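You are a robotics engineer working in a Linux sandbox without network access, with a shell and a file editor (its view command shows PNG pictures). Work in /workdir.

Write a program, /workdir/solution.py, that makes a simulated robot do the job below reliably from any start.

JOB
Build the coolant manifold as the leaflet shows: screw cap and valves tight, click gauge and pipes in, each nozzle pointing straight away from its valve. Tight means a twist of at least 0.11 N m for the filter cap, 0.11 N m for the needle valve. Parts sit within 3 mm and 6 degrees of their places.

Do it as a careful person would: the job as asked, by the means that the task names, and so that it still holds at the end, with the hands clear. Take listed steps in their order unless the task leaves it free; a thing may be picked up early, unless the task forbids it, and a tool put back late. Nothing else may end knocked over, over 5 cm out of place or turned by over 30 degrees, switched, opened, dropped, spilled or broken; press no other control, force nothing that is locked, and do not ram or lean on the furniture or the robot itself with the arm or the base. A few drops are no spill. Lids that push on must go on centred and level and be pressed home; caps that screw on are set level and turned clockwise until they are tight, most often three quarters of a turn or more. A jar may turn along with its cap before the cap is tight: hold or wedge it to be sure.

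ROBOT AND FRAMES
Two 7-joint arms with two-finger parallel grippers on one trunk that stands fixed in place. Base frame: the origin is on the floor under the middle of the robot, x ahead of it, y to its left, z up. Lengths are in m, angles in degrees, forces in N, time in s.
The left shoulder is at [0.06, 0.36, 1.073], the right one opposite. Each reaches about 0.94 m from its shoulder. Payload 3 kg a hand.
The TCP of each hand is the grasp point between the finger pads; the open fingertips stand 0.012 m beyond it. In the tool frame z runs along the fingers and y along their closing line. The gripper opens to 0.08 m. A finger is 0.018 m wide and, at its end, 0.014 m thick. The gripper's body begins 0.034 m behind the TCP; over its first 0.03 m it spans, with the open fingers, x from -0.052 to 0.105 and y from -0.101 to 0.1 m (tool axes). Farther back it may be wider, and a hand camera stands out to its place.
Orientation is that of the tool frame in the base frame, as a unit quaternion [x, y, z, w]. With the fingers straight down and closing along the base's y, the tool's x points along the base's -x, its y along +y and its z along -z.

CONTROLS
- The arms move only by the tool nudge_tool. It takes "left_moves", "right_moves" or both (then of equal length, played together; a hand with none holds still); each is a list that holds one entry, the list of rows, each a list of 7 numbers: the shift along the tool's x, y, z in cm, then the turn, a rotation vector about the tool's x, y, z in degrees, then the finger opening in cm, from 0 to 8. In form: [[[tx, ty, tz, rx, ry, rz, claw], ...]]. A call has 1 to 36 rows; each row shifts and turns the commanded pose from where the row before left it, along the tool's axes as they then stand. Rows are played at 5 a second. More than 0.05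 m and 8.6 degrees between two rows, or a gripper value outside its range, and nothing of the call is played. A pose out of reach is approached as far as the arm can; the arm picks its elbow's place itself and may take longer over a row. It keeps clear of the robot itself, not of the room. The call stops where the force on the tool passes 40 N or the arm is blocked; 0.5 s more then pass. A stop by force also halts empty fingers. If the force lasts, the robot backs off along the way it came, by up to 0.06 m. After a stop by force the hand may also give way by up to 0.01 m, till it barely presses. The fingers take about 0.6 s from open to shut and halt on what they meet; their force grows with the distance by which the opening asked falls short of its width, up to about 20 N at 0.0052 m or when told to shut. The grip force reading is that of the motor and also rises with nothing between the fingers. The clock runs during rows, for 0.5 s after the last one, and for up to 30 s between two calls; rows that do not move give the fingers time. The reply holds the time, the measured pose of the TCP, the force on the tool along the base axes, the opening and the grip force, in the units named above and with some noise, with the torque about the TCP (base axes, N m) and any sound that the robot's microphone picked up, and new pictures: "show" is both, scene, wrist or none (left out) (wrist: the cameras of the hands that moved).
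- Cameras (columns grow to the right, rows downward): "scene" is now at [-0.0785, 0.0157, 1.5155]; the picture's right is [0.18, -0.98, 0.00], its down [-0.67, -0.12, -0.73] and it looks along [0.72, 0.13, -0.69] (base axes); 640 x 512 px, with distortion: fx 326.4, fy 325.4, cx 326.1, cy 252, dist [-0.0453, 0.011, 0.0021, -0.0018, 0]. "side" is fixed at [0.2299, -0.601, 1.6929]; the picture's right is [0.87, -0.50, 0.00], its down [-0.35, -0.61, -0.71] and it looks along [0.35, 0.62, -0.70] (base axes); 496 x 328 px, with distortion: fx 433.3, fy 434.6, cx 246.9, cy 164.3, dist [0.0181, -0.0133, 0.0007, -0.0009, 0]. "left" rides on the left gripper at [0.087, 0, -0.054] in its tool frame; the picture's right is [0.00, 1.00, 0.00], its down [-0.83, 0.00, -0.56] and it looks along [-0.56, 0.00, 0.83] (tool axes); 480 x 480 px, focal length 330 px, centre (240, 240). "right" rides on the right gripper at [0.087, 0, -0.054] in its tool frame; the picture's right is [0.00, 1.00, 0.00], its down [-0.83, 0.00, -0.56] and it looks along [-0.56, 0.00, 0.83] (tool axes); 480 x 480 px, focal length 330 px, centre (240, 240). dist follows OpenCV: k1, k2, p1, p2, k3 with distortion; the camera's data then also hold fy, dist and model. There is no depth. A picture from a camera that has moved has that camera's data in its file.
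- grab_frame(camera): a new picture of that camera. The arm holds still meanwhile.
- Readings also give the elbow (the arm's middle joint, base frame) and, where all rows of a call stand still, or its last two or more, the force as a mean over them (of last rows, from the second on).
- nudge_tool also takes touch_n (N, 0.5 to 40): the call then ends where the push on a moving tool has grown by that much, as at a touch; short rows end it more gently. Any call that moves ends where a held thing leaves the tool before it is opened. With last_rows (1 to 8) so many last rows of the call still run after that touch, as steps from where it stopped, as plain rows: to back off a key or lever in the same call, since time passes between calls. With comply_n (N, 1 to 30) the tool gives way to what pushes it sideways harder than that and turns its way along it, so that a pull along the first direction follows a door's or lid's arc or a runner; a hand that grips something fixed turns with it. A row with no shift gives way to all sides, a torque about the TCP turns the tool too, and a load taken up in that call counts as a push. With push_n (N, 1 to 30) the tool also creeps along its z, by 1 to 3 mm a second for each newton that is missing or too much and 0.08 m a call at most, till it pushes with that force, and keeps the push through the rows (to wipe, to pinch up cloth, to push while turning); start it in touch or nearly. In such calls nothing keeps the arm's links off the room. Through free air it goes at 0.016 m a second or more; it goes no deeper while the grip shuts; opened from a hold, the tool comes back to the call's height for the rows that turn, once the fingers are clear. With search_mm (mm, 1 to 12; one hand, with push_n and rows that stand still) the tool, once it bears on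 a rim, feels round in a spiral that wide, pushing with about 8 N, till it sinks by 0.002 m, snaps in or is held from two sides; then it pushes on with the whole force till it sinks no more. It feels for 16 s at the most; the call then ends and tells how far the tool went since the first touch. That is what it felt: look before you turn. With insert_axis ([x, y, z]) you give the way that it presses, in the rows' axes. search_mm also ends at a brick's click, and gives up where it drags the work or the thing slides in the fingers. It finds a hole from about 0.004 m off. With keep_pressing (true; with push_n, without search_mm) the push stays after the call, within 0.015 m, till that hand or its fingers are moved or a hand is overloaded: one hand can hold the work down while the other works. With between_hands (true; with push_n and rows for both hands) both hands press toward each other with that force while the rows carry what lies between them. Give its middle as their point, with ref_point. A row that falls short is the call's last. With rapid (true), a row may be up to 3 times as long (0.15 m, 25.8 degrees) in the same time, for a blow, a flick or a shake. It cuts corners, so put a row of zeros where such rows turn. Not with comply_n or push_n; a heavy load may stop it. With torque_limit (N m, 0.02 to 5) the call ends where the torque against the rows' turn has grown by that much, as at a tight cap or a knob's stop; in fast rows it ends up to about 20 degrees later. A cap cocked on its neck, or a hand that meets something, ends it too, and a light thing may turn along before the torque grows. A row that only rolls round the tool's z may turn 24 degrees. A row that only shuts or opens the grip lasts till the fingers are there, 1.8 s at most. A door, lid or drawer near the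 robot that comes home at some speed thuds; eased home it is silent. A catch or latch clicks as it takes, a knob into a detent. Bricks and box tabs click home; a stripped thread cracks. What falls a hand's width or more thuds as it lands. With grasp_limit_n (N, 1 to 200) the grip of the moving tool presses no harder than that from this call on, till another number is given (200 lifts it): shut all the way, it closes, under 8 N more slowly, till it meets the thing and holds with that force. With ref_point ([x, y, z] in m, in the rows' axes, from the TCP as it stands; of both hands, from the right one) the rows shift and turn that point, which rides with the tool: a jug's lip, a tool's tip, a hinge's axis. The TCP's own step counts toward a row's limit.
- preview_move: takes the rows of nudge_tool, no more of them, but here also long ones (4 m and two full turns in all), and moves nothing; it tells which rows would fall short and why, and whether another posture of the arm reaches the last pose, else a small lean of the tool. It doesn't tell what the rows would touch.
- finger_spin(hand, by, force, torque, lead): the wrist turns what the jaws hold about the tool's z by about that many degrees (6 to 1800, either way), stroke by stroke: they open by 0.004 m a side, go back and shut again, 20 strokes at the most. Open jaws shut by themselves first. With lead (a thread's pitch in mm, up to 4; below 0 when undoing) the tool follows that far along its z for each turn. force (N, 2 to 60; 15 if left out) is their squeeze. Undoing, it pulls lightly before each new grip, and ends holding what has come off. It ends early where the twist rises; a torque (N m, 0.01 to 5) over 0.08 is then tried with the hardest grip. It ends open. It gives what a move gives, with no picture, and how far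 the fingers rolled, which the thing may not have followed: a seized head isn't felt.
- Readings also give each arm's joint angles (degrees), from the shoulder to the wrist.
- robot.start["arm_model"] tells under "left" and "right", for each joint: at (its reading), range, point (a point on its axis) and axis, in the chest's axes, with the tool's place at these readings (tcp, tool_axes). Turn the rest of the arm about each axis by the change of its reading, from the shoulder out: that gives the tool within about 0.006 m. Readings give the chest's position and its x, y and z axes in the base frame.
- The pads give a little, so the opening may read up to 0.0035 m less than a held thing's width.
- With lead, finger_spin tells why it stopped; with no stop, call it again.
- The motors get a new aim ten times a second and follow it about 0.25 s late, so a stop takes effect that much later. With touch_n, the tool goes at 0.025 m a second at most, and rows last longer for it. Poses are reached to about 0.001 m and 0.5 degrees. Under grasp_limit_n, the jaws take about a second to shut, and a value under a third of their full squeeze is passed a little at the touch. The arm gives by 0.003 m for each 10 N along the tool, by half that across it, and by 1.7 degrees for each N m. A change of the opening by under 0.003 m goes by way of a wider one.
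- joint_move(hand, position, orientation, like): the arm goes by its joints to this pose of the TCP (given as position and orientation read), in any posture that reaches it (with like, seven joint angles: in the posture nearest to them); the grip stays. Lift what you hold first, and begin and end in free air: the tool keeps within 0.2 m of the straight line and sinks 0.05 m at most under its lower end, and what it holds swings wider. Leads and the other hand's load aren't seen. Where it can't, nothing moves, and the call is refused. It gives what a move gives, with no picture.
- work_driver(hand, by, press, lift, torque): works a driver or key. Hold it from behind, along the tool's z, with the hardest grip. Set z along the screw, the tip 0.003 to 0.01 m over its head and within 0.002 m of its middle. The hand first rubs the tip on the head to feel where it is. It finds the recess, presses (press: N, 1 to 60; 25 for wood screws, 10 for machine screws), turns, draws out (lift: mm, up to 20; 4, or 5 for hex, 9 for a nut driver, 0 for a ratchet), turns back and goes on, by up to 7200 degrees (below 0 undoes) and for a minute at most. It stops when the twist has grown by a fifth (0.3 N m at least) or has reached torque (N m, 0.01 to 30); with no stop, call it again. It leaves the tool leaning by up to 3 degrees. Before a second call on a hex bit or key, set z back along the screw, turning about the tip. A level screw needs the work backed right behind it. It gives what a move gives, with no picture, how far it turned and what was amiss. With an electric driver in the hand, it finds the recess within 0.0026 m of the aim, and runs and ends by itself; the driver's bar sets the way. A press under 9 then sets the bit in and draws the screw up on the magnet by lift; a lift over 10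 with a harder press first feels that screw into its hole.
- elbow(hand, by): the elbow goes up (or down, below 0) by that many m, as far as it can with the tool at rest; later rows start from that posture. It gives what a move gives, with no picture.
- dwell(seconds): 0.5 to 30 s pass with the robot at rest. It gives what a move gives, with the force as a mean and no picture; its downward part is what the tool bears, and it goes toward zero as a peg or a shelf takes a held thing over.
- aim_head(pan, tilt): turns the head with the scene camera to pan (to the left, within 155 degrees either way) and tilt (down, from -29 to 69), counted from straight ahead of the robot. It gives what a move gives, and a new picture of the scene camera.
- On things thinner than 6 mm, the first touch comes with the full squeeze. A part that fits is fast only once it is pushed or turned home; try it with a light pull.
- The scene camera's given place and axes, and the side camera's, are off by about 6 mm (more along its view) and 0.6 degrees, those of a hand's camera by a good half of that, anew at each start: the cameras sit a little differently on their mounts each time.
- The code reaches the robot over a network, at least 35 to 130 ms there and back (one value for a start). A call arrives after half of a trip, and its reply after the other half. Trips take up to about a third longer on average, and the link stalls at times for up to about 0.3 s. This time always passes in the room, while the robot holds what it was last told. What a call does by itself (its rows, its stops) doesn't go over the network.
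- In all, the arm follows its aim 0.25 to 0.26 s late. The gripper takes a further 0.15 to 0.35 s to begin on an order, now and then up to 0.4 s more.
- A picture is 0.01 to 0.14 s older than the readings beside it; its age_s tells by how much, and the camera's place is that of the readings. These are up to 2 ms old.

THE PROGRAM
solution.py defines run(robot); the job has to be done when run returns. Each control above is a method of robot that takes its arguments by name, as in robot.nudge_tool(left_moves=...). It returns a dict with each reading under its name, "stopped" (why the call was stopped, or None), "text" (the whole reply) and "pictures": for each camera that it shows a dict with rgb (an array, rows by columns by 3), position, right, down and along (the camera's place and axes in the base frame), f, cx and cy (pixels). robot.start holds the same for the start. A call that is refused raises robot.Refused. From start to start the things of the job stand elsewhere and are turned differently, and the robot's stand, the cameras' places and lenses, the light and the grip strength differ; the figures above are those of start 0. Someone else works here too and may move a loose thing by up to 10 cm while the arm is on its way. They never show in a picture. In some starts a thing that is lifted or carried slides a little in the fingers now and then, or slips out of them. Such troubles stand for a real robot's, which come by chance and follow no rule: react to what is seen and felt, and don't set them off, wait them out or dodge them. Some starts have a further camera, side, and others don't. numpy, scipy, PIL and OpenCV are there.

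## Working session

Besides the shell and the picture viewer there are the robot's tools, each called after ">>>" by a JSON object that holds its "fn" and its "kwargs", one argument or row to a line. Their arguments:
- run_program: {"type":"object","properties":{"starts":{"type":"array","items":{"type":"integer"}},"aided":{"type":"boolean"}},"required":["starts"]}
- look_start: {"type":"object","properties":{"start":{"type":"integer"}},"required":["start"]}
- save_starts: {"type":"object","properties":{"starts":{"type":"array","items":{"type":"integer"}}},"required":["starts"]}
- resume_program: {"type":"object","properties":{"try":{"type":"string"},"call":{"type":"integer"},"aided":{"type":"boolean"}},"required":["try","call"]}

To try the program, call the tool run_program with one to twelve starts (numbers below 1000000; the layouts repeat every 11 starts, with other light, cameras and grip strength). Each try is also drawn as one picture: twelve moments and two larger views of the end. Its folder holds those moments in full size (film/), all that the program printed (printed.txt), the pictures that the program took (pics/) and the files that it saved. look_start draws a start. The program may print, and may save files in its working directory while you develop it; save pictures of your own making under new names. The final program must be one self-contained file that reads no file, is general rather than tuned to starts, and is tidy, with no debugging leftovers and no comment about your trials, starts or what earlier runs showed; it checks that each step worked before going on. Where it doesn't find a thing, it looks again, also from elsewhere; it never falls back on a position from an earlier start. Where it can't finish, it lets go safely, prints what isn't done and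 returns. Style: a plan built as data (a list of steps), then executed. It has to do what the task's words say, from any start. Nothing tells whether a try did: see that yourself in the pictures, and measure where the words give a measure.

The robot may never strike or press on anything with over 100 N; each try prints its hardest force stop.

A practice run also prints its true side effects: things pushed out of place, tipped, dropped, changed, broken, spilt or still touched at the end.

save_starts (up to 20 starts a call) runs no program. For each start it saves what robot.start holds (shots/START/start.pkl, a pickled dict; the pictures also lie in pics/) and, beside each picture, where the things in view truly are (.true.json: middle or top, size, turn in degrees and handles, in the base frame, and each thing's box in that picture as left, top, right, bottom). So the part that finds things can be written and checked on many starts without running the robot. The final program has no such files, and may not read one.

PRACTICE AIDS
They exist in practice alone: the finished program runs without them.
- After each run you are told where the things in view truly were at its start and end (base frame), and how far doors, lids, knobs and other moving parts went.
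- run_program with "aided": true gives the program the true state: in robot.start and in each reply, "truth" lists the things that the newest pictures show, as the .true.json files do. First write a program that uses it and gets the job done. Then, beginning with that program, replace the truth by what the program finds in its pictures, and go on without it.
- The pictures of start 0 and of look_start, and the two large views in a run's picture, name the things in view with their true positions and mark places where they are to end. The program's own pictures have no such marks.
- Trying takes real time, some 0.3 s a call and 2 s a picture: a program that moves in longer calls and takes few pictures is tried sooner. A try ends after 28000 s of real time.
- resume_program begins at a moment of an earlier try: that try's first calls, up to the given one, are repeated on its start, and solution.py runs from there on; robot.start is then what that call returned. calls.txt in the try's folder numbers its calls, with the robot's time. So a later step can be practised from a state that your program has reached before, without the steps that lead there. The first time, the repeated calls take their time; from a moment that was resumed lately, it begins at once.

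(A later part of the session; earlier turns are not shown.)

>>> {"fn": "run_program", "kwargs": {
  "starts": [11,12,13,14,15,16,17,18,19,20,21]
}}

```text
start 11: the program crashed; ended at 18 s after 5 calls; force stops 0; side effects: none; picture: runs/011_start11/film.png
truly, at the start (base frame, m): manifold block middle [0.812, 0.051, 0.759], turned -175.0 degrees; gauze strainer middle [0.706, 0.13, 0.764], turned -93.0 degrees; filter cap middle [0.628, -0.117, 0.756], turned -142.0 degrees; pressure gauge middle [0.867, 0.368, 0.766], turned 159.0 degrees; needle valve middle [0.606, 0.369, 0.758], turned -80.0 degrees; short nozzle pipe middle [0.834, -0.161, 0.784], turned 91.0 degrees; needle valve middle [0.744, 0.214, 0.758], turned -138.0 degrees; middle nozzle pipe middle [0.842, -0.205, 0.797], turned 116.0 degrees; needle valve middle [0.664, 0.128, 0.758], turned -8.0 degrees; tall nozzle pipe middle [0.824, -0.103, 0.809], turned 101.0 degrees; pipe holder middle [0.81, -0.161, 0.753], turned -79.0 degrees; valve holder middle [0.715, 0.41, 0.75], turned -90.0 degrees
truly, at the end (base frame, m): manifold block middle [0.812, 0.051, 0.759], turned -175.0 degrees; gauze strainer middle [0.706, 0.13, 0.764], turned -93.0 degrees; filter cap middle [0.628, -0.117, 0.756], turned -142.0 degrees; pressure gauge middle [0.867, 0.368, 0.766], turned 159.0 degrees; needle valve middle [0.606, 0.369, 0.758], turned -80.0 degrees; short nozzle pipe middle [0.834, -0.161, 0.784], turned 91.0 degrees; needle valve middle [0.744, 0.214, 0.758], turned -138.0 degrees; middle nozzle pipe middle [0.842, -0.205, 0.797], turned 116.0 degrees; needle valve middle [0.664, 0.128, 0.758], turned -8.0 degrees; tall nozzle pipe middle [0.824, -0.103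, 0.809], turned 101.0 degrees; valve holder middle [0.715, 0.41, 0.75], turned -90.0 degrees
Traceback (most recent call last):
  File "solution.py", line 1756, in run
    builder.survey()
    ~~~~~~~~~~~~~~^^
  File "solution.py", line 1287, in survey
    views = self.sweep()
  File "solution.py", line 1259, in sweep
    return [view for y in np.linspace(0.48, -0.48, 6) for view in self.look_at(
                                                                  ~~~~~~~~~~~~^
  File "solution.py", line 1232, in look_at
    views.append(arm.look())
                 ~~~~~~~~^^
  File "solution.py", line 277, in look
    return View(self.note(self.robot.grab_frame(camera=self.side))["pictures"][self.side], self)
                ~~~~~~~~~^^^^^^^^^^^^^^^^^^^^^^^^^^^^^^^^^^^^^^^^^
  File "solution.py", line 215, in note
    self.tool = pose(reply[side + "_position"], Rotation.from_quat(reply[side + "_orientation"]).as_matrix())
                     ~~~~~^^^^^^^^^^^^^^^^^^^^
KeyError: 'left_position'

start 12: the program crashed; ended at 14 s after 5 calls; force stops 0; side effects: none; picture: runs/011_start12/film.png
truly, at the start (base frame, m): manifold block middle [0.714, 0.155, 0.759], turned 162.0 degrees; gauze strainer middle [0.703, -0.018, 0.764], turned 169.0 degrees; filter cap middle [0.666, -0.261, 0.756], turned 76.0 degrees; pressure gauge middle [0.677, 0.57, 0.766], turned 41.0 degrees; needle valve middle [0.592, 0.494, 0.758], turned -171.0 degrees; short nozzle pipe middle [0.895, -0.091, 0.784], turned 60.0 degrees; needle valve middle [0.622, 0.323, 0.758], turned -34.0 degrees; middle nozzle pipe middle [0.88, -0.133, 0.797], turned 85.0 degrees; needle valve middle [0.737, 0.554, 0.758], turned -68.0 degrees; tall nozzle pipe middle [0.917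, -0.036, 0.809], turned 70.0 degrees; valve holder middle [0.715, 0.41, 0.75], turned -90.0 degrees
truly, at the end (base frame, m): manifold block middle [0.714, 0.155, 0.759], turned 162.0 degrees; gauze strainer middle [0.703, -0.018, 0.764], turned 169.0 degrees; filter cap middle [0.666, -0.261, 0.756], turned 76.0 degrees; pressure gauge middle [0.677, 0.57, 0.766], turned 41.0 degrees; needle valve middle [0.592, 0.494, 0.758], turned -171.0 degrees; short nozzle pipe middle [0.895, -0.091, 0.784], turned 60.0 degrees; needle valve middle [0.622, 0.323, 0.758], turned -34.0 degrees; middle nozzle pipe middle [0.88, -0.133, 0.797], turned 85.0 degrees; needle valve middle [0.737, 0.554, 0.758], turned -68.0 degrees; tall nozzle pipe middle [0.917, -0.036, 0.809], turned 70.0 degrees; valve holder middle [0.715, 0.41, 0.75], turned -90.0 degrees
Traceback (most recent call last):
  File "solution.py", line 1756, in run
    builder.survey()
    ~~~~~~~~~~~~~~^^
  File "solution.py", line 1287, in survey
    views = self.sweep()
  File "solution.py", line 1259, in sweep
    return [view for y in np.linspace(0.48, -0.48, 6) for view in self.look_at(
                                                                  ~~~~~~~~~~~~^
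  File "solution.py", line 1232, in look_at
    views.append(arm.look())
                 ~~~~~~~~^^
  File "solution.py", line 277, in look
    return View(self.note(self.robot.grab_frame(camera=self.side))["pictures"][self.side], self)
                ~~~~~~~~~^^^^^^^^^^^^^^^^^^^^^^^^^^^^^^^^^^^^^^^^^
  File "solution.py", line 215, in note
    self.tool = pose(reply[side + "_position"], Rotation.from_quat(reply[side + "_orientation"]).as_matrix())
                     ~~~~~^^^^^^^^^^^^^^^^^^^^
KeyError: 'left_position'

start 13: the program crashed; ended at 17 s after 5 calls; force stops 0; side effects: none; picture: runs/011_start13/film.png
truly, at the start (base frame, m): manifold block middle [0.832, 0.109, 0.759], turned 176.0 degrees; gauze strainer middle [0.623, 0.033, 0.764], turned -80.0 degrees; filter cap middle [0.653, -0.202, 0.756], turned -8.0 degrees; pressure gauge middle [0.69, 0.196, 0.766], turned -127.0 degrees; needle valve middle [0.624, 0.511, 0.758], turned 42.0 degrees; short nozzle pipe middle [0.844, -0.048, 0.784], turned 116.0 degrees; needle valve middle [0.743, 0.271, 0.758], turned 70.0 degrees; middle nozzle pipe middle [0.871, -0.084, 0.797], turned 142.0 degrees; needle valve middle [0.653, 0.455, 0.758], turned 44.0 degrees; tall nozzle pipe middle [0.81, 0.0, 0.809], turned 126.0 degrees; valve holder middle [0.715, 0.41, 0.75], turned -90.0 degrees; pipe holder middle [0.823, -0.059, 0.753], turned -54.0 degrees
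truly, at the end (base frame, m): manifold block middle [0.832, 0.109, 0.759], turned 176.0 degrees; gauze strainer middle [0.623, 0.033, 0.764], turned -80.0 degrees; filter cap middle [0.653, -0.202, 0.756], turned -8.0 degrees; pressure gauge middle [0.69, 0.196, 0.766], turned -127.0 degrees; needle valve middle [0.624, 0.511, 0.758], turned 42.0 degrees; short nozzle pipe middle [0.844, -0.048, 0.784], turned 116.0 degrees; needle valve middle [0.743, 0.271, 0.758], turned 70.0 degrees; middle nozzle pipe middle [0.871, -0.084, 0.797], turned 142.0 degrees; needle valve middle [0.653, 0.455, 0.758], turned 44.0 degrees; tall nozzle pipe middle [0.81, 0.0, 0.809], turned 126.0 degrees; valve holder middle [0.715, 0.41, 0.75], turned -90.0 degrees
Traceback (most recent call last):
  File "solution.py", line 1756, in run
    builder.survey()
    ~~~~~~~~~~~~~~^^
  File "solution.py", line 1287, in survey
    views = self.sweep()
  File "solution.py", line 1259, in sweep
    return [view for y in np.linspace(0.48, -0.48, 6) for view in self.look_at(
                                                                  ~~~~~~~~~~~~^
  File "solution.py", line 1232, in look_at
    views.append(arm.look())
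                 ~~~~~~~~^^
  File "solution.py", line 277, in look
    return View(self.note(self.robot.grab_frame(camera=self.side))["pictures"][self.side], self)
                ~~~~~~~~~^^^^^^^^^^^^^^^^^^^^^^^^^^^^^^^^^^^^^^^^^
  File "solution.py", line 215, in note
    self.tool = pose(reply[side + "_position"], Rotation.from_quat(reply[side + "_orientation"]).as_matrix())
                     ~~~~~^^^^^^^^^^^^^^^^^^^^
KeyError: 'left_position'

start 14: the program crashed; ended at 14 s after 5 calls; force stops 0; side effects: none; picture: runs/011_start14/film.png
truly, at the start (base frame, m): manifold block middle [0.8, 0.18, 0.759], turned 31.0 degrees; gauze strainer middle [0.608, -0.288, 0.764], turned 23.0 degrees; filter cap middle [0.677, -0.051, 0.756], turned -157.0 degrees; pressure gauge middle [0.741, 0.487, 0.754], turned 16.0 degrees; needle valve middle [0.618, 0.167, 0.758], turned 151.0 degrees; short nozzle pipe middle [0.824, -0.149, 0.784], turned 60.0 degrees; needle valve middle [0.721, 0.015, 0.758], turned -173.0 degrees; middle nozzle pipe middle [0.809, -0.191, 0.797], turned 85.0 degrees; needle valve middle [0.838, 0.423, 0.758], turned -77.0 degrees; tall nozzle pipe middle [0.845, -0.094, 0.809], turned 70.0 degrees; valve holder middle [0.669, 0.435, 0.75], turned -105.0 degrees
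truly, at the end (base frame, m): manifold block middle [0.8, 0.18, 0.759], turned 31.0 degrees; gauze strainer middle [0.608, -0.288, 0.764], turned 23.0 degrees; filter cap middle [0.677, -0.051, 0.756], turned -157.0 degrees; pressure gauge middle [0.741, 0.487, 0.754], turned 16.0 degrees; needle valve middle [0.618, 0.167, 0.758], turned 151.0 degrees; short nozzle pipe middle [0.824, -0.149, 0.784], turned 60.0 degrees; needle valve middle [0.721, 0.015, 0.758], turned -173.0 degrees; middle nozzle pipe middle [0.809, -0.191, 0.797], turned 85.0 degrees; needle valve middle [0.838, 0.423, 0.758], turned -77.0 degrees; tall nozzle pipe middle [0.845, -0.094, 0.809], turned 70.0 degrees; valve holder middle [0.669, 0.435, 0.75], turned -105.0 degrees
Traceback (most recent call last):
  File "solution.py", line 1756, in run
    builder.survey()
    ~~~~~~~~~~~~~~^^
  File "solution.py", line 1287, in survey
    views = self.sweep()
  File "solution.py", line 1259, in sweep
    return [view for y in np.linspace(0.48, -0.48, 6) for view in self.look_at(
                                                                  ~~~~~~~~~~~~^
  File "solution.py", line 1232, in look_at
    views.append(arm.look())
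                 ~~~~~~~~^^
  File "solution.py", line 277, in look
    return View(self.note(self.robot.grab_frame(camera=self.side))["pictures"][self.side], self)
                ~~~~~~~~~^^^^^^^^^^^^^^^^^^^^^^^^^^^^^^^^^^^^^^^^^
  File "solution.py", line 215, in note
    self.tool = pose(reply[side + "_position"], Rotation.from_quat(reply[side + "_orientation"]).as_matrix())
                     ~~~~~^^^^^^^^^^^^^^^^^^^^
KeyError: 'left_position'

start 15: the program crashed; ended at 15 s after 5 calls; force stops 0; side effects: none; picture: runs/011_start15/film.png
truly, at the start (base frame, m): manifold block middle [0.728, 0.068, 0.759], turned 4.0 degrees; gauze strainer middle [0.648, -0.119, 0.764], turned 104.0 degrees; filter cap middle [0.607, -0.24, 0.756], turned -135.0 degrees; pressure gauge middle [0.606, 0.436, 0.766], turned 54.0 degrees; needle valve middle [0.848, 0.313, 0.758], turned -81.0 degrees; short nozzle pipe middle [0.834, -0.178, 0.784], turned 56.0 degrees; needle valve middle [0.773, 0.142, 0.758], turned 139.0 degrees; middle nozzle pipe middle [0.816, -0.219, 0.797], turned 81.0 degrees; needle valve middle [0.789, 0.276, 0.758], turned 162.0 degrees; tall nozzle pipe middle [0.859, -0.124, 0.809], turned 66.0 degrees; valve holder middle [0.715, 0.41, 0.75], turned -90.0 degrees
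truly, at the end (base frame, m): manifold block middle [0.728, 0.068, 0.759], turned 4.0 degrees; gauze strainer middle [0.648, -0.119, 0.764], turned 104.0 degrees; filter cap middle [0.607, -0.24, 0.756], turned -135.0 degrees; pressure gauge middle [0.606, 0.436, 0.766], turned 54.0 degrees; needle valve middle [0.848, 0.313, 0.758], turned -81.0 degrees; short nozzle pipe middle [0.834, -0.178, 0.784], turned 56.0 degrees; needle valve middle [0.773, 0.142, 0.758], turned 139.0 degrees; middle nozzle pipe middle [0.816, -0.219, 0.797], turned 81.0 degrees; needle valve middle [0.789, 0.276, 0.758], turned 162.0 degrees; tall nozzle pipe middle [0.859, -0.124, 0.809], turned 66.0 degrees; valve holder middle [0.715, 0.41, 0.75], turned -90.0 degrees
Traceback (most recent call last):
  File "solution.py", line 1756, in run
    builder.survey()
    ~~~~~~~~~~~~~~^^
  File "solution.py", line 1287, in survey
    views = self.sweep()
  File "solution.py", line 1259, in sweep
    return [view for y in np.linspace(0.48, -0.48, 6) for view in self.look_at(
                                                                  ~~~~~~~~~~~~^
  File "solution.py", line 1232, in look_at
    views.append(arm.look())
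                 ~~~~~~~~^^
  File "solution.py", line 277, in look
    return View(self.note(self.robot.grab_frame(camera=self.side))["pictures"][self.side], self)
                ~~~~~~~~~^^^^^^^^^^^^^^^^^^^^^^^^^^^^^^^^^^^^^^^^^
  File "solution.py", line 215, in note
    self.tool = pose(reply[side + "_position"], Rotation.from_quat(reply[side + "_orientation"]).as_matrix())
                     ~~~~~^^^^^^^^^^^^^^^^^^^^
KeyError: 'left_position'

start 16: the program crashed; ended at 20 s after 5 calls; force stops 0; side effects: none; picture: runs/011_start16/film.png
truly, at the start (base frame, m): manifold block middle [0.568, -0.491, 0.759], turned -138.0 degrees; gauze strainer middle [0.653, -0.541, 0.764], turned -110.0 degrees; filter cap middle [0.364, -0.544, 0.756], turned -75.0 degrees; pressure gauge middle [0.901, -0.134, 0.766], turned -32.0 degrees; needle valve middle [0.53, -0.295, 0.758], turned -35.0 degrees; short nozzle pipe middle [0.438, -0.7, 0.784], turned 48.0 degrees; needle valve middle [0.602, -0.262, 0.758], turned -37.0 degrees; middle nozzle pipe middle [0.414, -0.738, 0.797], turned 73.0 degrees; needle valve middle [0.559, -0.375, 0.758], turned -153.0 degrees; tall nozzle pipe middle [0.47, -0.65, 0.809], turned 58.0 degrees; pipe holder middle [0.42, -0.684, 0.753], turned -122.0 degrees; valve holder middle [0.76, -0.251, 0.75], turned -135.0 degrees
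truly, at the end (base frame, m): manifold block middle [0.568, -0.491, 0.759], turned -138.0 degrees; gauze strainer middle [0.653, -0.541, 0.764], turned -110.0 degrees; filter cap middle [0.364, -0.544, 0.756], turned -75.0 degrees; pressure gauge middle [0.901, -0.134, 0.766], turned -32.0 degrees; needle valve middle [0.53, -0.295, 0.758], turned -35.0 degrees; short nozzle pipe middle [0.438, -0.7, 0.784], turned 48.0 degrees; needle valve middle [0.602, -0.262, 0.758], turned -37.0 degrees; middle nozzle pipe middle [0.414, -0.738, 0.797], turned 73.0 degrees; needle valve middle [0.559, -0.375, 0.758], turned -153.0 degrees; tall nozzle pipe middle [0.47, -0.65, 0.809], turned 58.0 degrees; valve holder middle [0.76, -0.251, 0.75], turned -135.0 degrees
Traceback (most recent call last):
  File "solution.py", line 1756, in run
    builder.survey()
    ~~~~~~~~~~~~~~^^
  File "solution.py", line 1287, in survey
    views = self.sweep()
  File "solution.py", line 1259, in sweep
    return [view for y in np.linspace(0.48, -0.48, 6) for view in self.look_at(
                                                                  ~~~~~~~~~~~~^
  File "solution.py", line 1232, in look_at
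    views.append(arm.look())
                 ~~~~~~~~^^
  File "solution.py", line 277, in look
    return View(self.note(self.robot.grab_frame(camera=self.side))["pictures"][self.side], self)
                ~~~~~~~~~^^^^^^^^^^^^^^^^^^^^^^^^^^^^^^^^^^^^^^^^^
  File "solution.py", line 215, in note
    self.tool = pose(reply[side + "_position"], Rotation.from_quat(reply[side + "_orientation"]).as_matrix())
                     ~~~~~^^^^^^^^^^^^^^^^^^^^
KeyError: 'right_position'

start 17: the program crashed; ended at 17 s after 5 calls; force stops 0; side effects: none; picture: runs/011_start17/film.png
truly, at the start (base frame, m): manifold block middle [0.819, 0.23, 0.759], turned -3.0 degrees; gauze strainer middle [0.8, 0.11, 0.764], turned -111.0 degrees; filter cap middle [0.676, -0.212, 0.756], turned -61.0 degrees; pressure gauge middle [0.8, 0.636, 0.766], turned 129.0 degrees; needle valve middle [0.595, 0.381, 0.758], turned -175.0 degrees; short nozzle pipe middle [0.897, -0.022, 0.784], turned 93.0 degrees; needle valve middle [0.626, 0.076, 0.758], turned 5.0 degrees; middle nozzle pipe middle [0.908, -0.065, 0.797], turned 118.0 degrees; needle valve middle [0.647, 0.348, 0.758], turned -8.0 degrees; tall nozzle pipe middle [0.885, 0.036, 0.809], turned 103.0 degrees; valve holder middle [0.715, 0.46, 0.75], turned -90.0 degrees; pipe holder middle [0.874, -0.023, 0.753], turned -77.0 degrees
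truly, at the end (base frame, m): manifold block middle [0.819, 0.23, 0.759], turned -3.0 degrees; gauze strainer middle [0.8, 0.11, 0.764], turned -111.0 degrees; filter cap middle [0.676, -0.212, 0.756], turned -61.0 degrees; pressure gauge middle [0.8, 0.636, 0.766], turned 129.0 degrees; needle valve middle [0.595, 0.381, 0.758], turned -175.0 degrees; short nozzle pipe middle [0.897, -0.022, 0.784], turned 93.0 degrees; needle valve middle [0.626, 0.076, 0.758], turned 5.0 degrees; middle nozzle pipe middle [0.908, -0.065, 0.797], turned 118.0 degrees; needle valve middle [0.647, 0.348, 0.758], turned -8.0 degrees; tall nozzle pipe middle [0.885, 0.036, 0.809], turned 103.0 degrees; valve holder middle [0.715, 0.46, 0.75], turned -90.0 degrees
Traceback (most recent call last):
  File "solution.py", line 1756, in run
    builder.survey()
    ~~~~~~~~~~~~~~^^
  File "solution.py", line 1287, in survey
    views = self.sweep()
  File "solution.py", line 1259, in sweep
    return [view for y in np.linspace(0.48, -0.48, 6) for view in self.look_at(
                                                                  ~~~~~~~~~~~~^
  File "solution.py", line 1232, in look_at
    views.append(arm.look())
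                 ~~~~~~~~^^
  File "solution.py", line 277, in look
    return View(self.note(self.robot.grab_frame(camera=self.side))["pictures"][self.side], self)
                ~~~~~~~~~^^^^^^^^^^^^^^^^^^^^^^^^^^^^^^^^^^^^^^^^^
  File "solution.py", line 215, in note
    self.tool = pose(reply[side + "_position"], Rotation.from_quat(reply[side + "_orientation"]).as_matrix())
                     ~~~~~^^^^^^^^^^^^^^^^^^^^
KeyError: 'left_position'

start 18: the program crashed; ended at 14 s after 5 calls; force stops 0; side effects: none; picture: runs/011_start18/film.png
truly, at the start (base frame, m): manifold block middle [0.893, 0.128, 0.759], turned 103.0 degrees; gauze strainer middle [0.641, 0.205, 0.764], turned -109.0 degrees; filter cap middle [0.721, 0.075, 0.756], turned -150.0 degrees; pressure gauge middle [0.757, 0.554, 0.766], turned 15.0 degrees; needle valve middle [0.654, 0.36, 0.758], turned -93.0 degrees; short nozzle pipe middle [0.798, -0.194, 0.784], turned 43.0 degrees; needle valve middle [0.741, 0.252, 0.758], turned 143.0 degrees; middle nozzle pipe middle [0.772, -0.23, 0.797], turned 68.0 degrees; needle valve middle [0.622, 0.003, 0.758], turned -89.0 degrees; tall nozzle pipe middle [0.835, -0.147, 0.809], turned 53.0 degrees; valve holder middle [0.765, 0.41, 0.75], turned -90.0 degrees
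truly, at the end (base frame, m): manifold block middle [0.893, 0.128, 0.759], turned 103.0 degrees; gauze strainer middle [0.641, 0.205, 0.764], turned -109.0 degrees; filter cap middle [0.721, 0.075, 0.756], turned -150.0 degrees; pressure gauge middle [0.757, 0.554, 0.766], turned 15.0 degrees; needle valve middle [0.654, 0.36, 0.758], turned -93.0 degrees; short nozzle pipe middle [0.798, -0.194, 0.784], turned 43.0 degrees; needle valve middle [0.741, 0.252, 0.758], turned 143.0 degrees; middle nozzle pipe middle [0.772, -0.23, 0.797], turned 68.0 degrees; needle valve middle [0.622, 0.003, 0.758], turned -89.0 degrees; tall nozzle pipe middle [0.835, -0.147, 0.809], turned 53.0 degrees; valve holder middle [0.765, 0.41, 0.75], turned -90.0 degrees
Traceback (most recent call last):
  File "solution.py", line 1756, in run
    builder.survey()
    ~~~~~~~~~~~~~~^^
  File "solution.py", line 1287, in survey
    views = self.sweep()
  File "solution.py", line 1259, in sweep
    return [view for y in np.linspace(0.48, -0.48, 6) for view in self.look_at(
                                                                  ~~~~~~~~~~~~^
  File "solution.py", line 1232, in look_at
    views.append(arm.look())
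                 ~~~~~~~~^^
  File "solution.py", line 277, in look
    return View(self.note(self.robot.grab_frame(camera=self.side))["pictures"][self.side], self)
                ~~~~~~~~~^^^^^^^^^^^^^^^^^^^^^^^^^^^^^^^^^^^^^^^^^
  File "solution.py", line 215, in note
    self.tool = pose(reply[side + "_position"], Rotation.from_quat(reply[side + "_orientation"]).as_matrix())
                     ~~~~~^^^^^^^^^^^^^^^^^^^^
KeyError: 'left_position'

start 19: the program crashed; ended at 17 s after 5 calls; force stops 0; side effects: none; picture: runs/011_start19/film.png
truly, at the start (base frame, m): manifold block middle [0.735, 0.112, 0.759], turned -99.0 degrees; gauze strainer middle [0.58, 0.16, 0.764], turned -31.0 degrees; filter cap middle [0.631, -0.125, 0.756], turned 101.0 degrees; pressure gauge middle [0.813, 0.533, 0.766], turned -103.0 degrees; needle valve middle [0.609, 0.224, 0.758], turned -111.0 degrees; short nozzle pipe middle [0.783, -0.192, 0.784], turned 41.0 degrees; needle valve middle [0.83, 0.175, 0.758], turned 66.0 degrees; middle nozzle pipe middle [0.755, -0.227, 0.797], turned 67.0 degrees; needle valve middle [0.627, 0.491, 0.758], turned -131.0 degrees; tall nozzle pipe middle [0.82, -0.146, 0.809], turned 52.0 degrees; valve holder middle [0.715, 0.41, 0.75], turned -90.0 degrees; pipe holder middle [0.767, -0.174, 0.753], turned -128.0 degrees
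truly, at the end (base frame, m): manifold block middle [0.735, 0.112, 0.759], turned -99.0 degrees; gauze strainer middle [0.58, 0.16, 0.764], turned -31.0 degrees; filter cap middle [0.631, -0.125, 0.756], turned 101.0 degrees; pressure gauge middle [0.813, 0.533, 0.766], turned -103.0 degrees; needle valve middle [0.609, 0.224, 0.758], turned -111.0 degrees; short nozzle pipe middle [0.783, -0.192, 0.784], turned 41.0 degrees; needle valve middle [0.83, 0.175, 0.758], turned 66.0 degrees; middle nozzle pipe middle [0.755, -0.227, 0.797], turned 67.0 degrees; needle valve middle [0.627, 0.491, 0.758], turned -131.0 degrees; tall nozzle pipe middle [0.82, -0.146, 0.809], turned 52.0 degrees; valve holder middle [0.715, 0.41, 0.75], turned -90.0 degrees
Traceback (most recent call last):
  File "solution.py", line 1756, in run
    builder.survey()
    ~~~~~~~~~~~~~~^^
  File "solution.py", line 1287, in survey
    views = self.sweep()
  File "solution.py", line 1259, in sweep
    return [view for y in np.linspace(0.48, -0.48, 6) for view in self.look_at(
                                                                  ~~~~~~~~~~~~^
  File "solution.py", line 1232, in look_at
    views.append(arm.look())
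                 ~~~~~~~~^^
  File "solution.py", line 277, in look
    return View(self.note(self.robot.grab_frame(camera=self.side))["pictures"][self.side], self)
                ~~~~~~~~~^^^^^^^^^^^^^^^^^^^^^^^^^^^^^^^^^^^^^^^^^
  File "solution.py", line 215, in note
    self.tool = pose(reply[side + "_position"], Rotation.from_quat(reply[side + "_orientation"]).as_matrix())
                     ~~~~~^^^^^^^^^^^^^^^^^^^^
KeyError: 'left_position'

start 20: the program crashed; ended at 14 s after 5 calls; force stops 0; side effects: none; picture: runs/011_start20/film.png
truly, at the start (base frame, m): manifold block middle [0.717, 0.013, 0.759], turned 178.0 degrees; gauze strainer middle [0.679, -0.078, 0.764], turned -94.0 degrees; filter cap middle [0.82, 0.153, 0.756], turned -38.0 degrees; pressure gauge middle [0.644, 0.23, 0.766], turned 140.0 degrees; needle valve middle [0.849, 0.494, 0.758], turned 127.0 degrees; short nozzle pipe middle [0.793, -0.151, 0.784], turned 57.0 degrees; needle valve middle [0.579, 0.173, 0.758], turned 75.0 degrees; middle nozzle pipe middle [0.775, -0.192, 0.797], turned 82.0 degrees; needle valve middle [0.665, 0.131, 0.758], turned 7.0 degrees; tall nozzle pipe middle [0.817, -0.097, 0.809], turned 67.0 degrees; valve holder middle [0.715, 0.41, 0.75], turned -90.0 degrees
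truly, at the end (base frame, m): manifold block middle [0.717, 0.013, 0.759], turned 178.0 degrees; gauze strainer middle [0.679, -0.078, 0.764], turned -94.0 degrees; filter cap middle [0.82, 0.153, 0.756], turned -38.0 degrees; pressure gauge middle [0.644, 0.23, 0.766], turned 140.0 degrees; needle valve middle [0.849, 0.494, 0.758], turned 127.0 degrees; short nozzle pipe middle [0.793, -0.151, 0.784], turned 57.0 degrees; needle valve middle [0.579, 0.173, 0.758], turned 75.0 degrees; middle nozzle pipe middle [0.775, -0.192, 0.797], turned 82.0 degrees; needle valve middle [0.665, 0.131, 0.758], turned 7.0 degrees; tall nozzle pipe middle [0.817, -0.097, 0.809], turned 67.0 degrees; valve holder middle [0.715, 0.41, 0.75], turned -90.0 degrees
Traceback (most recent call last):
  File "solution.py", line 1756, in run
    builder.survey()
    ~~~~~~~~~~~~~~^^
  File "solution.py", line 1287, in survey
    views = self.sweep()
  File "solution.py", line 1259, in sweep
    return [view for y in np.linspace(0.48, -0.48, 6) for view in self.look_at(
                                                                  ~~~~~~~~~~~~^
  File "solution.py", line 1232, in look_at
    views.append(arm.look())
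                 ~~~~~~~~^^
  File "solution.py", line 277, in look
    return View(self.note(self.robot.grab_frame(camera=self.side))["pictures"][self.side], self)
                ~~~~~~~~~^^^^^^^^^^^^^^^^^^^^^^^^^^^^^^^^^^^^^^^^^
  File "solution.py", line 215, in note
    self.tool = pose(reply[side + "_position"], Rotation.from_quat(reply[side + "_orientation"]).as_matrix())
                     ~~~~~^^^^^^^^^^^^^^^^^^^^
KeyError: 'left_position'

start 21: the program crashed; ended at 14 s after 5 calls; force stops 0; side effects: none; picture: runs/011_start21/film.png
truly, at the start (base frame, m): manifold block middle [0.81, 0.129, 0.759], turned 89.0 degrees; gauze strainer middle [0.697, 0.1, 0.764], turned 64.0 degrees; filter cap middle [0.746, -0.274, 0.756], turned -28.0 degrees; pressure gauge middle [0.646, 0.173, 0.766], turned 17.0 degrees; needle valve middle [0.591, 0.402, 0.758], turned -16.0 degrees; short nozzle pipe middle [0.781, -0.143, 0.784], turned 87.0 degrees; needle valve middle [0.788, 0.563, 0.749], turned -37.0 degrees; middle nozzle pipe middle [0.787, -0.187, 0.797], turned 112.0 degrees; needle valve middle [0.679, 0.306, 0.749], turned 128.0 degrees; tall nozzle pipe middle [0.775, -0.084, 0.809], turned 97.0 degrees; valve holder middle [0.742, 0.431, 0.75], turned -120.0 degrees
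truly, at the end (base frame, m): manifold block middle [0.81, 0.129, 0.759], turned 89.0 degrees; gauze strainer middle [0.697, 0.1, 0.764], turned 64.0 degrees; filter cap middle [0.746, -0.274, 0.756], turned -28.0 degrees; pressure gauge middle [0.646, 0.173, 0.766], turned 17.0 degrees; needle valve middle [0.591, 0.402, 0.758], turned -16.0 degrees; short nozzle pipe middle [0.781, -0.143, 0.784], turned 87.0 degrees; needle valve middle [0.788, 0.563, 0.749], turned -37.0 degrees; middle nozzle pipe middle [0.787, -0.187, 0.797], turned 112.0 degrees; needle valve middle [0.679, 0.306, 0.749], turned 128.0 degrees; tall nozzle pipe middle [0.775, -0.084, 0.809], turned 97.0 degrees; valve holder middle [0.742, 0.431, 0.75], turned -120.0 degrees
Traceback (most recent call last):
  File "solution.py", line 1756, in run
    builder.survey()
    ~~~~~~~~~~~~~~^^
  File "solution.py", line 1287, in survey
    views = self.sweep()
  File "solution.py", line 1259, in sweep
    return [view for y in np.linspace(0.48, -0.48, 6) for view in self.look_at(
                                                                  ~~~~~~~~~~~~^
  File "solution.py", line 1232, in look_at
    views.append(arm.look())
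                 ~~~~~~~~^^
  File "solution.py", line 277, in look
    return View(self.note(self.robot.grab_frame(camera=self.side))["pictures"][self.side], self)
                ~~~~~~~~~^^^^^^^^^^^^^^^^^^^^^^^^^^^^^^^^^^^^^^^^^
  File "solution.py", line 215, in note
    self.tool = pose(reply[side + "_position"], Rotation.from_quat(reply[side + "_orientation"]).as_matrix())
                     ~~~~~^^^^^^^^^^^^^^^^^^^^
KeyError: 'left_position'
```

```bash
cd /workdir/runs; for d in 011_*; do echo "$d $(tail -1 $d/log.txt | cut -c1-60)"; done
```

```text
011_start11   15 go left [659.1 592.9 1063.5 y-176.3 t180.0] [np.float64
011_start12   12 go left [643.3 605.8 1063.5 y-174.7 t180.0] [np.float64
011_start13   14 go left [651.0 585.6 1063.5 y-176.7 t180.0] [np.float64
011_start14   12 go left [659.1 599.8 1063.5 y-175.8 t180.0] [np.float64
011_start15   12 go left [659.1 599.8 1063.5 y-175.7 t180.0] [np.float64
011_start16   17 go right [789.5 -89.2 1045.5 y132.7 t168.0] [np.float64
011_start17   14 go left [643.1 617.6 1063.5 y-173.8 t180.0] [np.float64
011_start18   12 go left [707.0 602.0 1063.5 y-176.9 t180.0] [np.float64
011_start19   14 go left [651.2 599.3 1063.5 y-175.5 t180.0] [np.float64
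011_start20   11 go left [643.1 592.1 1063.5 y-175.9 t180.0] [np.float64
011_start21   12 go left [659.1 592.9 1063.5 y-176.3 t180.0] [np.float64
```

```bash
cd /workdir && ls && wc -l src/*.py && cat src/10_arm.py
```

```text
__pycache__
ba.py
build.sh
dev.py
ed.py
geo.py
lib.py
mont.py
pics
pp.sh
runs
shots
sol.py
solution.py
src
start0
t6.py
  108 src/00_head.py
   16 src/05_debug.py
  155 src/10_arm.py
  174 src/15_shapes.py
  300 src/20_view.py
   26 src/25_plan.py
  397 src/30_bench.py
  232 src/40_scout.py
  355 src/50_build.py
 1763 total
# ---------------------------------------------------------------- the arms

CAMERA_MOUNT = pose([0.087, 0, -0.054], np.array([[0, -0.8264, -0.5631], [1, 0, 0], [0, -0.5631, 0.8264]]))
OPEN = 80 * MM


class Kinematics:
    """Tells which poses an arm reaches with its elbow up, and how easily."""

    def __init__(self, start, side):
        model = start["arm_model"][side]
        chest = pose(start["chest position"], np.array(start["chest axes"]).T)
        self.rest = np.array(model["at"], float)
        self.limits = np.array(model["range"], float)
        self.points = carry(chest, model["point"])
        self.axes = unit(model["axis"]) @ chest[:3, :3].T
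        u, _, v = np.linalg.svd(np.array(model["tool_axes"]).T)
        self.tool = chest @ pose(model["tcp"], u @ v)
        self.shoulder = self.points[0]
        self.roll_sign = np.sign(self.axes[6, 2])

    def bearing(self, place):
        return heading(place - self.shoulder)

    def forward(self, joints):
        frame = pose(np.zeros((len(joints), 3)))
        points, axes = [], []
        for point, axis, change in zip(self.points, self.axes, (joints - self.rest).T):
            points.append(carry(frame, point))
            axes.append(frame[:, :3, :3] @ axis)
            spin = turn(axis, change)
            frame = frame @ pose(point - spin @ point, spin)
        return frame @ self.tool, np.stack(points, 1), np.stack(axes, 1)

    def roll(self, yaw, place):
        """The yaw with the whole turns that the wrist's range asks for."""
        middle = self.bearing(place) + self.roll_sign * self.limits[6].mean()
        return middle + wrap(yaw - middle)

    def solve(self, goals):
        """Joint angles for each goal, and whether they reach it."""
        place = goals[:, :3, 3]
        bearing = self.bearing(place)
        level = swing(goals[:, :3, 2], -UP) @ goals[:, :3, :3]
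        joints = np.tile([0.0, 30.0, 0.0, 100.0, 0.0, 50.0, 0.0], (len(goals), 1))
        joints[:, 0] = bearing * np.sign(self.axes[0, 2])
        joints[:, 6] = self.roll_sign * (self.roll(heading(-level[:, :, 0]), place) - bearing)
        ease = np.array([1.0, 1.0, 0.3, 1.0, 1.0, 1.0, 1.0])
        for _ in range(25):
            joints = np.clip(joints, self.limits[:, 0] + 3, self.limits[:, 1] - 3)
            tool, points, axes = self.forward(joints)
            twist = Rotation.from_matrix(goals[:, :3, :3] @ np.swapaxes(tool[:, :3, :3], 1, 2)).as_rotvec()
            miss = np.concatenate([place - tool[:, :3, 3], 0.3 * twist], 1)
            jac = np.concatenate([np.cross(axes, tool[:, None, :3, 3] - points), 0.3 * axes], 2)
            weighted = jac * ease[:, None]
            step = weighted @ np.linalg.solve(np.swapaxes(jac, 1, 2) @ weighted + 2e-4 * np.eye(6), miss[..., None])
            step = np.degrees(step[..., 0])
            joints = joints + step / np.maximum(1, np.abs(step).max(1, keepdims=True) / 20)
        return joints, np.linalg.norm(miss, axis=1) < 1 * MM, points

    def strain(self, goals, room_needed=6.0):
        """0 for a comfortable pose, about 1 near a limit, infinite out of reach."""
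        goals = np.asarray(goals).reshape(-1, 4, 4)
        strain = np.full(len(goals), np.inf)
        off_wrist = goals[:, :3, 3] - 0.207 * goals[:, :3, 2] - self.shoulder
        near = np.flatnonzero(np.linalg.norm(off_wrist, axis=1) < 0.81)
        if len(near):
            joints, reached, points = self.solve(goals[near])
            room = np.minimum(joints - self.limits[:, 0], self.limits[:, 1] - joints)
            stretch = np.linalg.norm(points[:, 4] - self.shoulder, axis=1)
            cost = (np.clip(1 - room / 30, 0, 1) ** 2).sum(1) + np.clip((stretch - 0.66) / 0.05, 0, None) ** 2
            cost += (joints[:, 2] / 90) ** 2 + (joints[:, 4] / 90) ** 2
            strain[near] = np.where(reached & (stretch < 0.711) & (room.min(1) > room_needed), cost, np.inf)
        return strain


class Arm:
    """Moves one hand and keeps track of its readings."""

    def __init__(self, robot, side):
        self.robot, self.side = robot, side
        self.model = Kinematics(robot.start, side)
        self.mount = CAMERA_MOUNT.copy()
        self.opening = OPEN
        self.heard = ""
        self.note(robot.start)

    def note(self, reply):
        side = self.side
        self.reply = reply
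        self.tool = pose(reply[side + "_position"], Rotation.from_quat(reply[side + "_orientation"]).as_matrix())
        self.width = reply[side + "_width"]
        self.force = np.array(reply.get(side + "_mean force", reply[side + "_force"]))
        self.heard += " " + str(reply.get("heard", ""))
        return reply

    def play(self, rows, **options):
        """Plays rows; returns why they were stopped, or None."""
        for first in range(0, len(rows), 36):
            reply = self.note(self.robot.nudge_tool(**{self.side + "_moves": [rows[first:first + 36]]}, **options))
            if reply["stopped"]:
                return reply["stopped"]
            if self.side + " hand out of reach" in reply["text"]:
                return "out of reach"
        return None

    def still(self, count):
        return [[0.0] * 6 + [float(self.opening * 100)] for _ in range(count)]

    def between(self, start, goal, step, twist=8.0):
        """Poses on the straight way to the goal, rolling the way round that the wrist allows."""
        (lean0, yaw0), (lean1, yaw1) = split_axes(start), split_axes(goal)
        roll = self.model.roll(yaw1, goal[:3, 3]) - self.model.roll(yaw0, start[:3, 3])
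        if abs(wrap(roll)) < 12:
            roll = wrap(roll)
        span = math.hypot(np.degrees(np.linalg.norm(lean1 - lean0)), roll)
        count = max(1, math.ceil(np.linalg.norm(goal[:3, 3] - start[:3, 3]) / step), math.ceil(span * 1.15 / twist))
        share = np.arange(1, count + 1)[:, None] / count
        axes = Rotation.from_rotvec(lean0 + share * (lean1 - lean0)).as_matrix() @ hand_axes(yaw0 + share[:, 0] * roll)
        return pose(start[:3, 3] + share * (goal[:3, 3] - start[:3, 3]), axes)

    def rows(self, way, step, twist=8.0):
        rows, last = [], self.tool
        for goal in way:
            for point in self.between(last, goal, step, twist):
                change = inverse(last) @ point
                spin = np.degrees(Rotation.from_matrix(change[:3, :3]).as_rotvec())
                rows.append([float(v) for v in (*change[:3, 3] * 100, *spin, self.opening * 100)])
                last = point
        return rows

    def move(self, *way, step=0.035, twist=8.0, **options):
        """Goes through the poses in turn and comes to rest."""
        stopped = self.play(self.rows(way, step, twist) + self.still(2), **options)
        if stopped:
            raise Setback("the %s arm stopped: %s" % (self.side, stopped))

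    def settle(self, goal, within=0.6 * MM, tries=6):
        """Corrects the pose until it reads right."""
        for _ in range(tries):
            miss = goal[:3, 3] - self.tool[:3, 3]
            twist = np.degrees(Rotation.from_matrix(goal[:3, :3].T @ self.tool[:3, :3]).magnitude())
            if np.linalg.norm(miss * [1, 1, 0.6]) < within and twist < 0.8:
                return
            self.move(goal, step=0.01)

    def grip(self, opening):
        self.opening = min(opening, OPEN)
        self.play(self.still(2))
        return self.width

    def look(self):
        return View(self.note(self.robot.grab_frame(camera=self.side))["pictures"][self.side], self)
```

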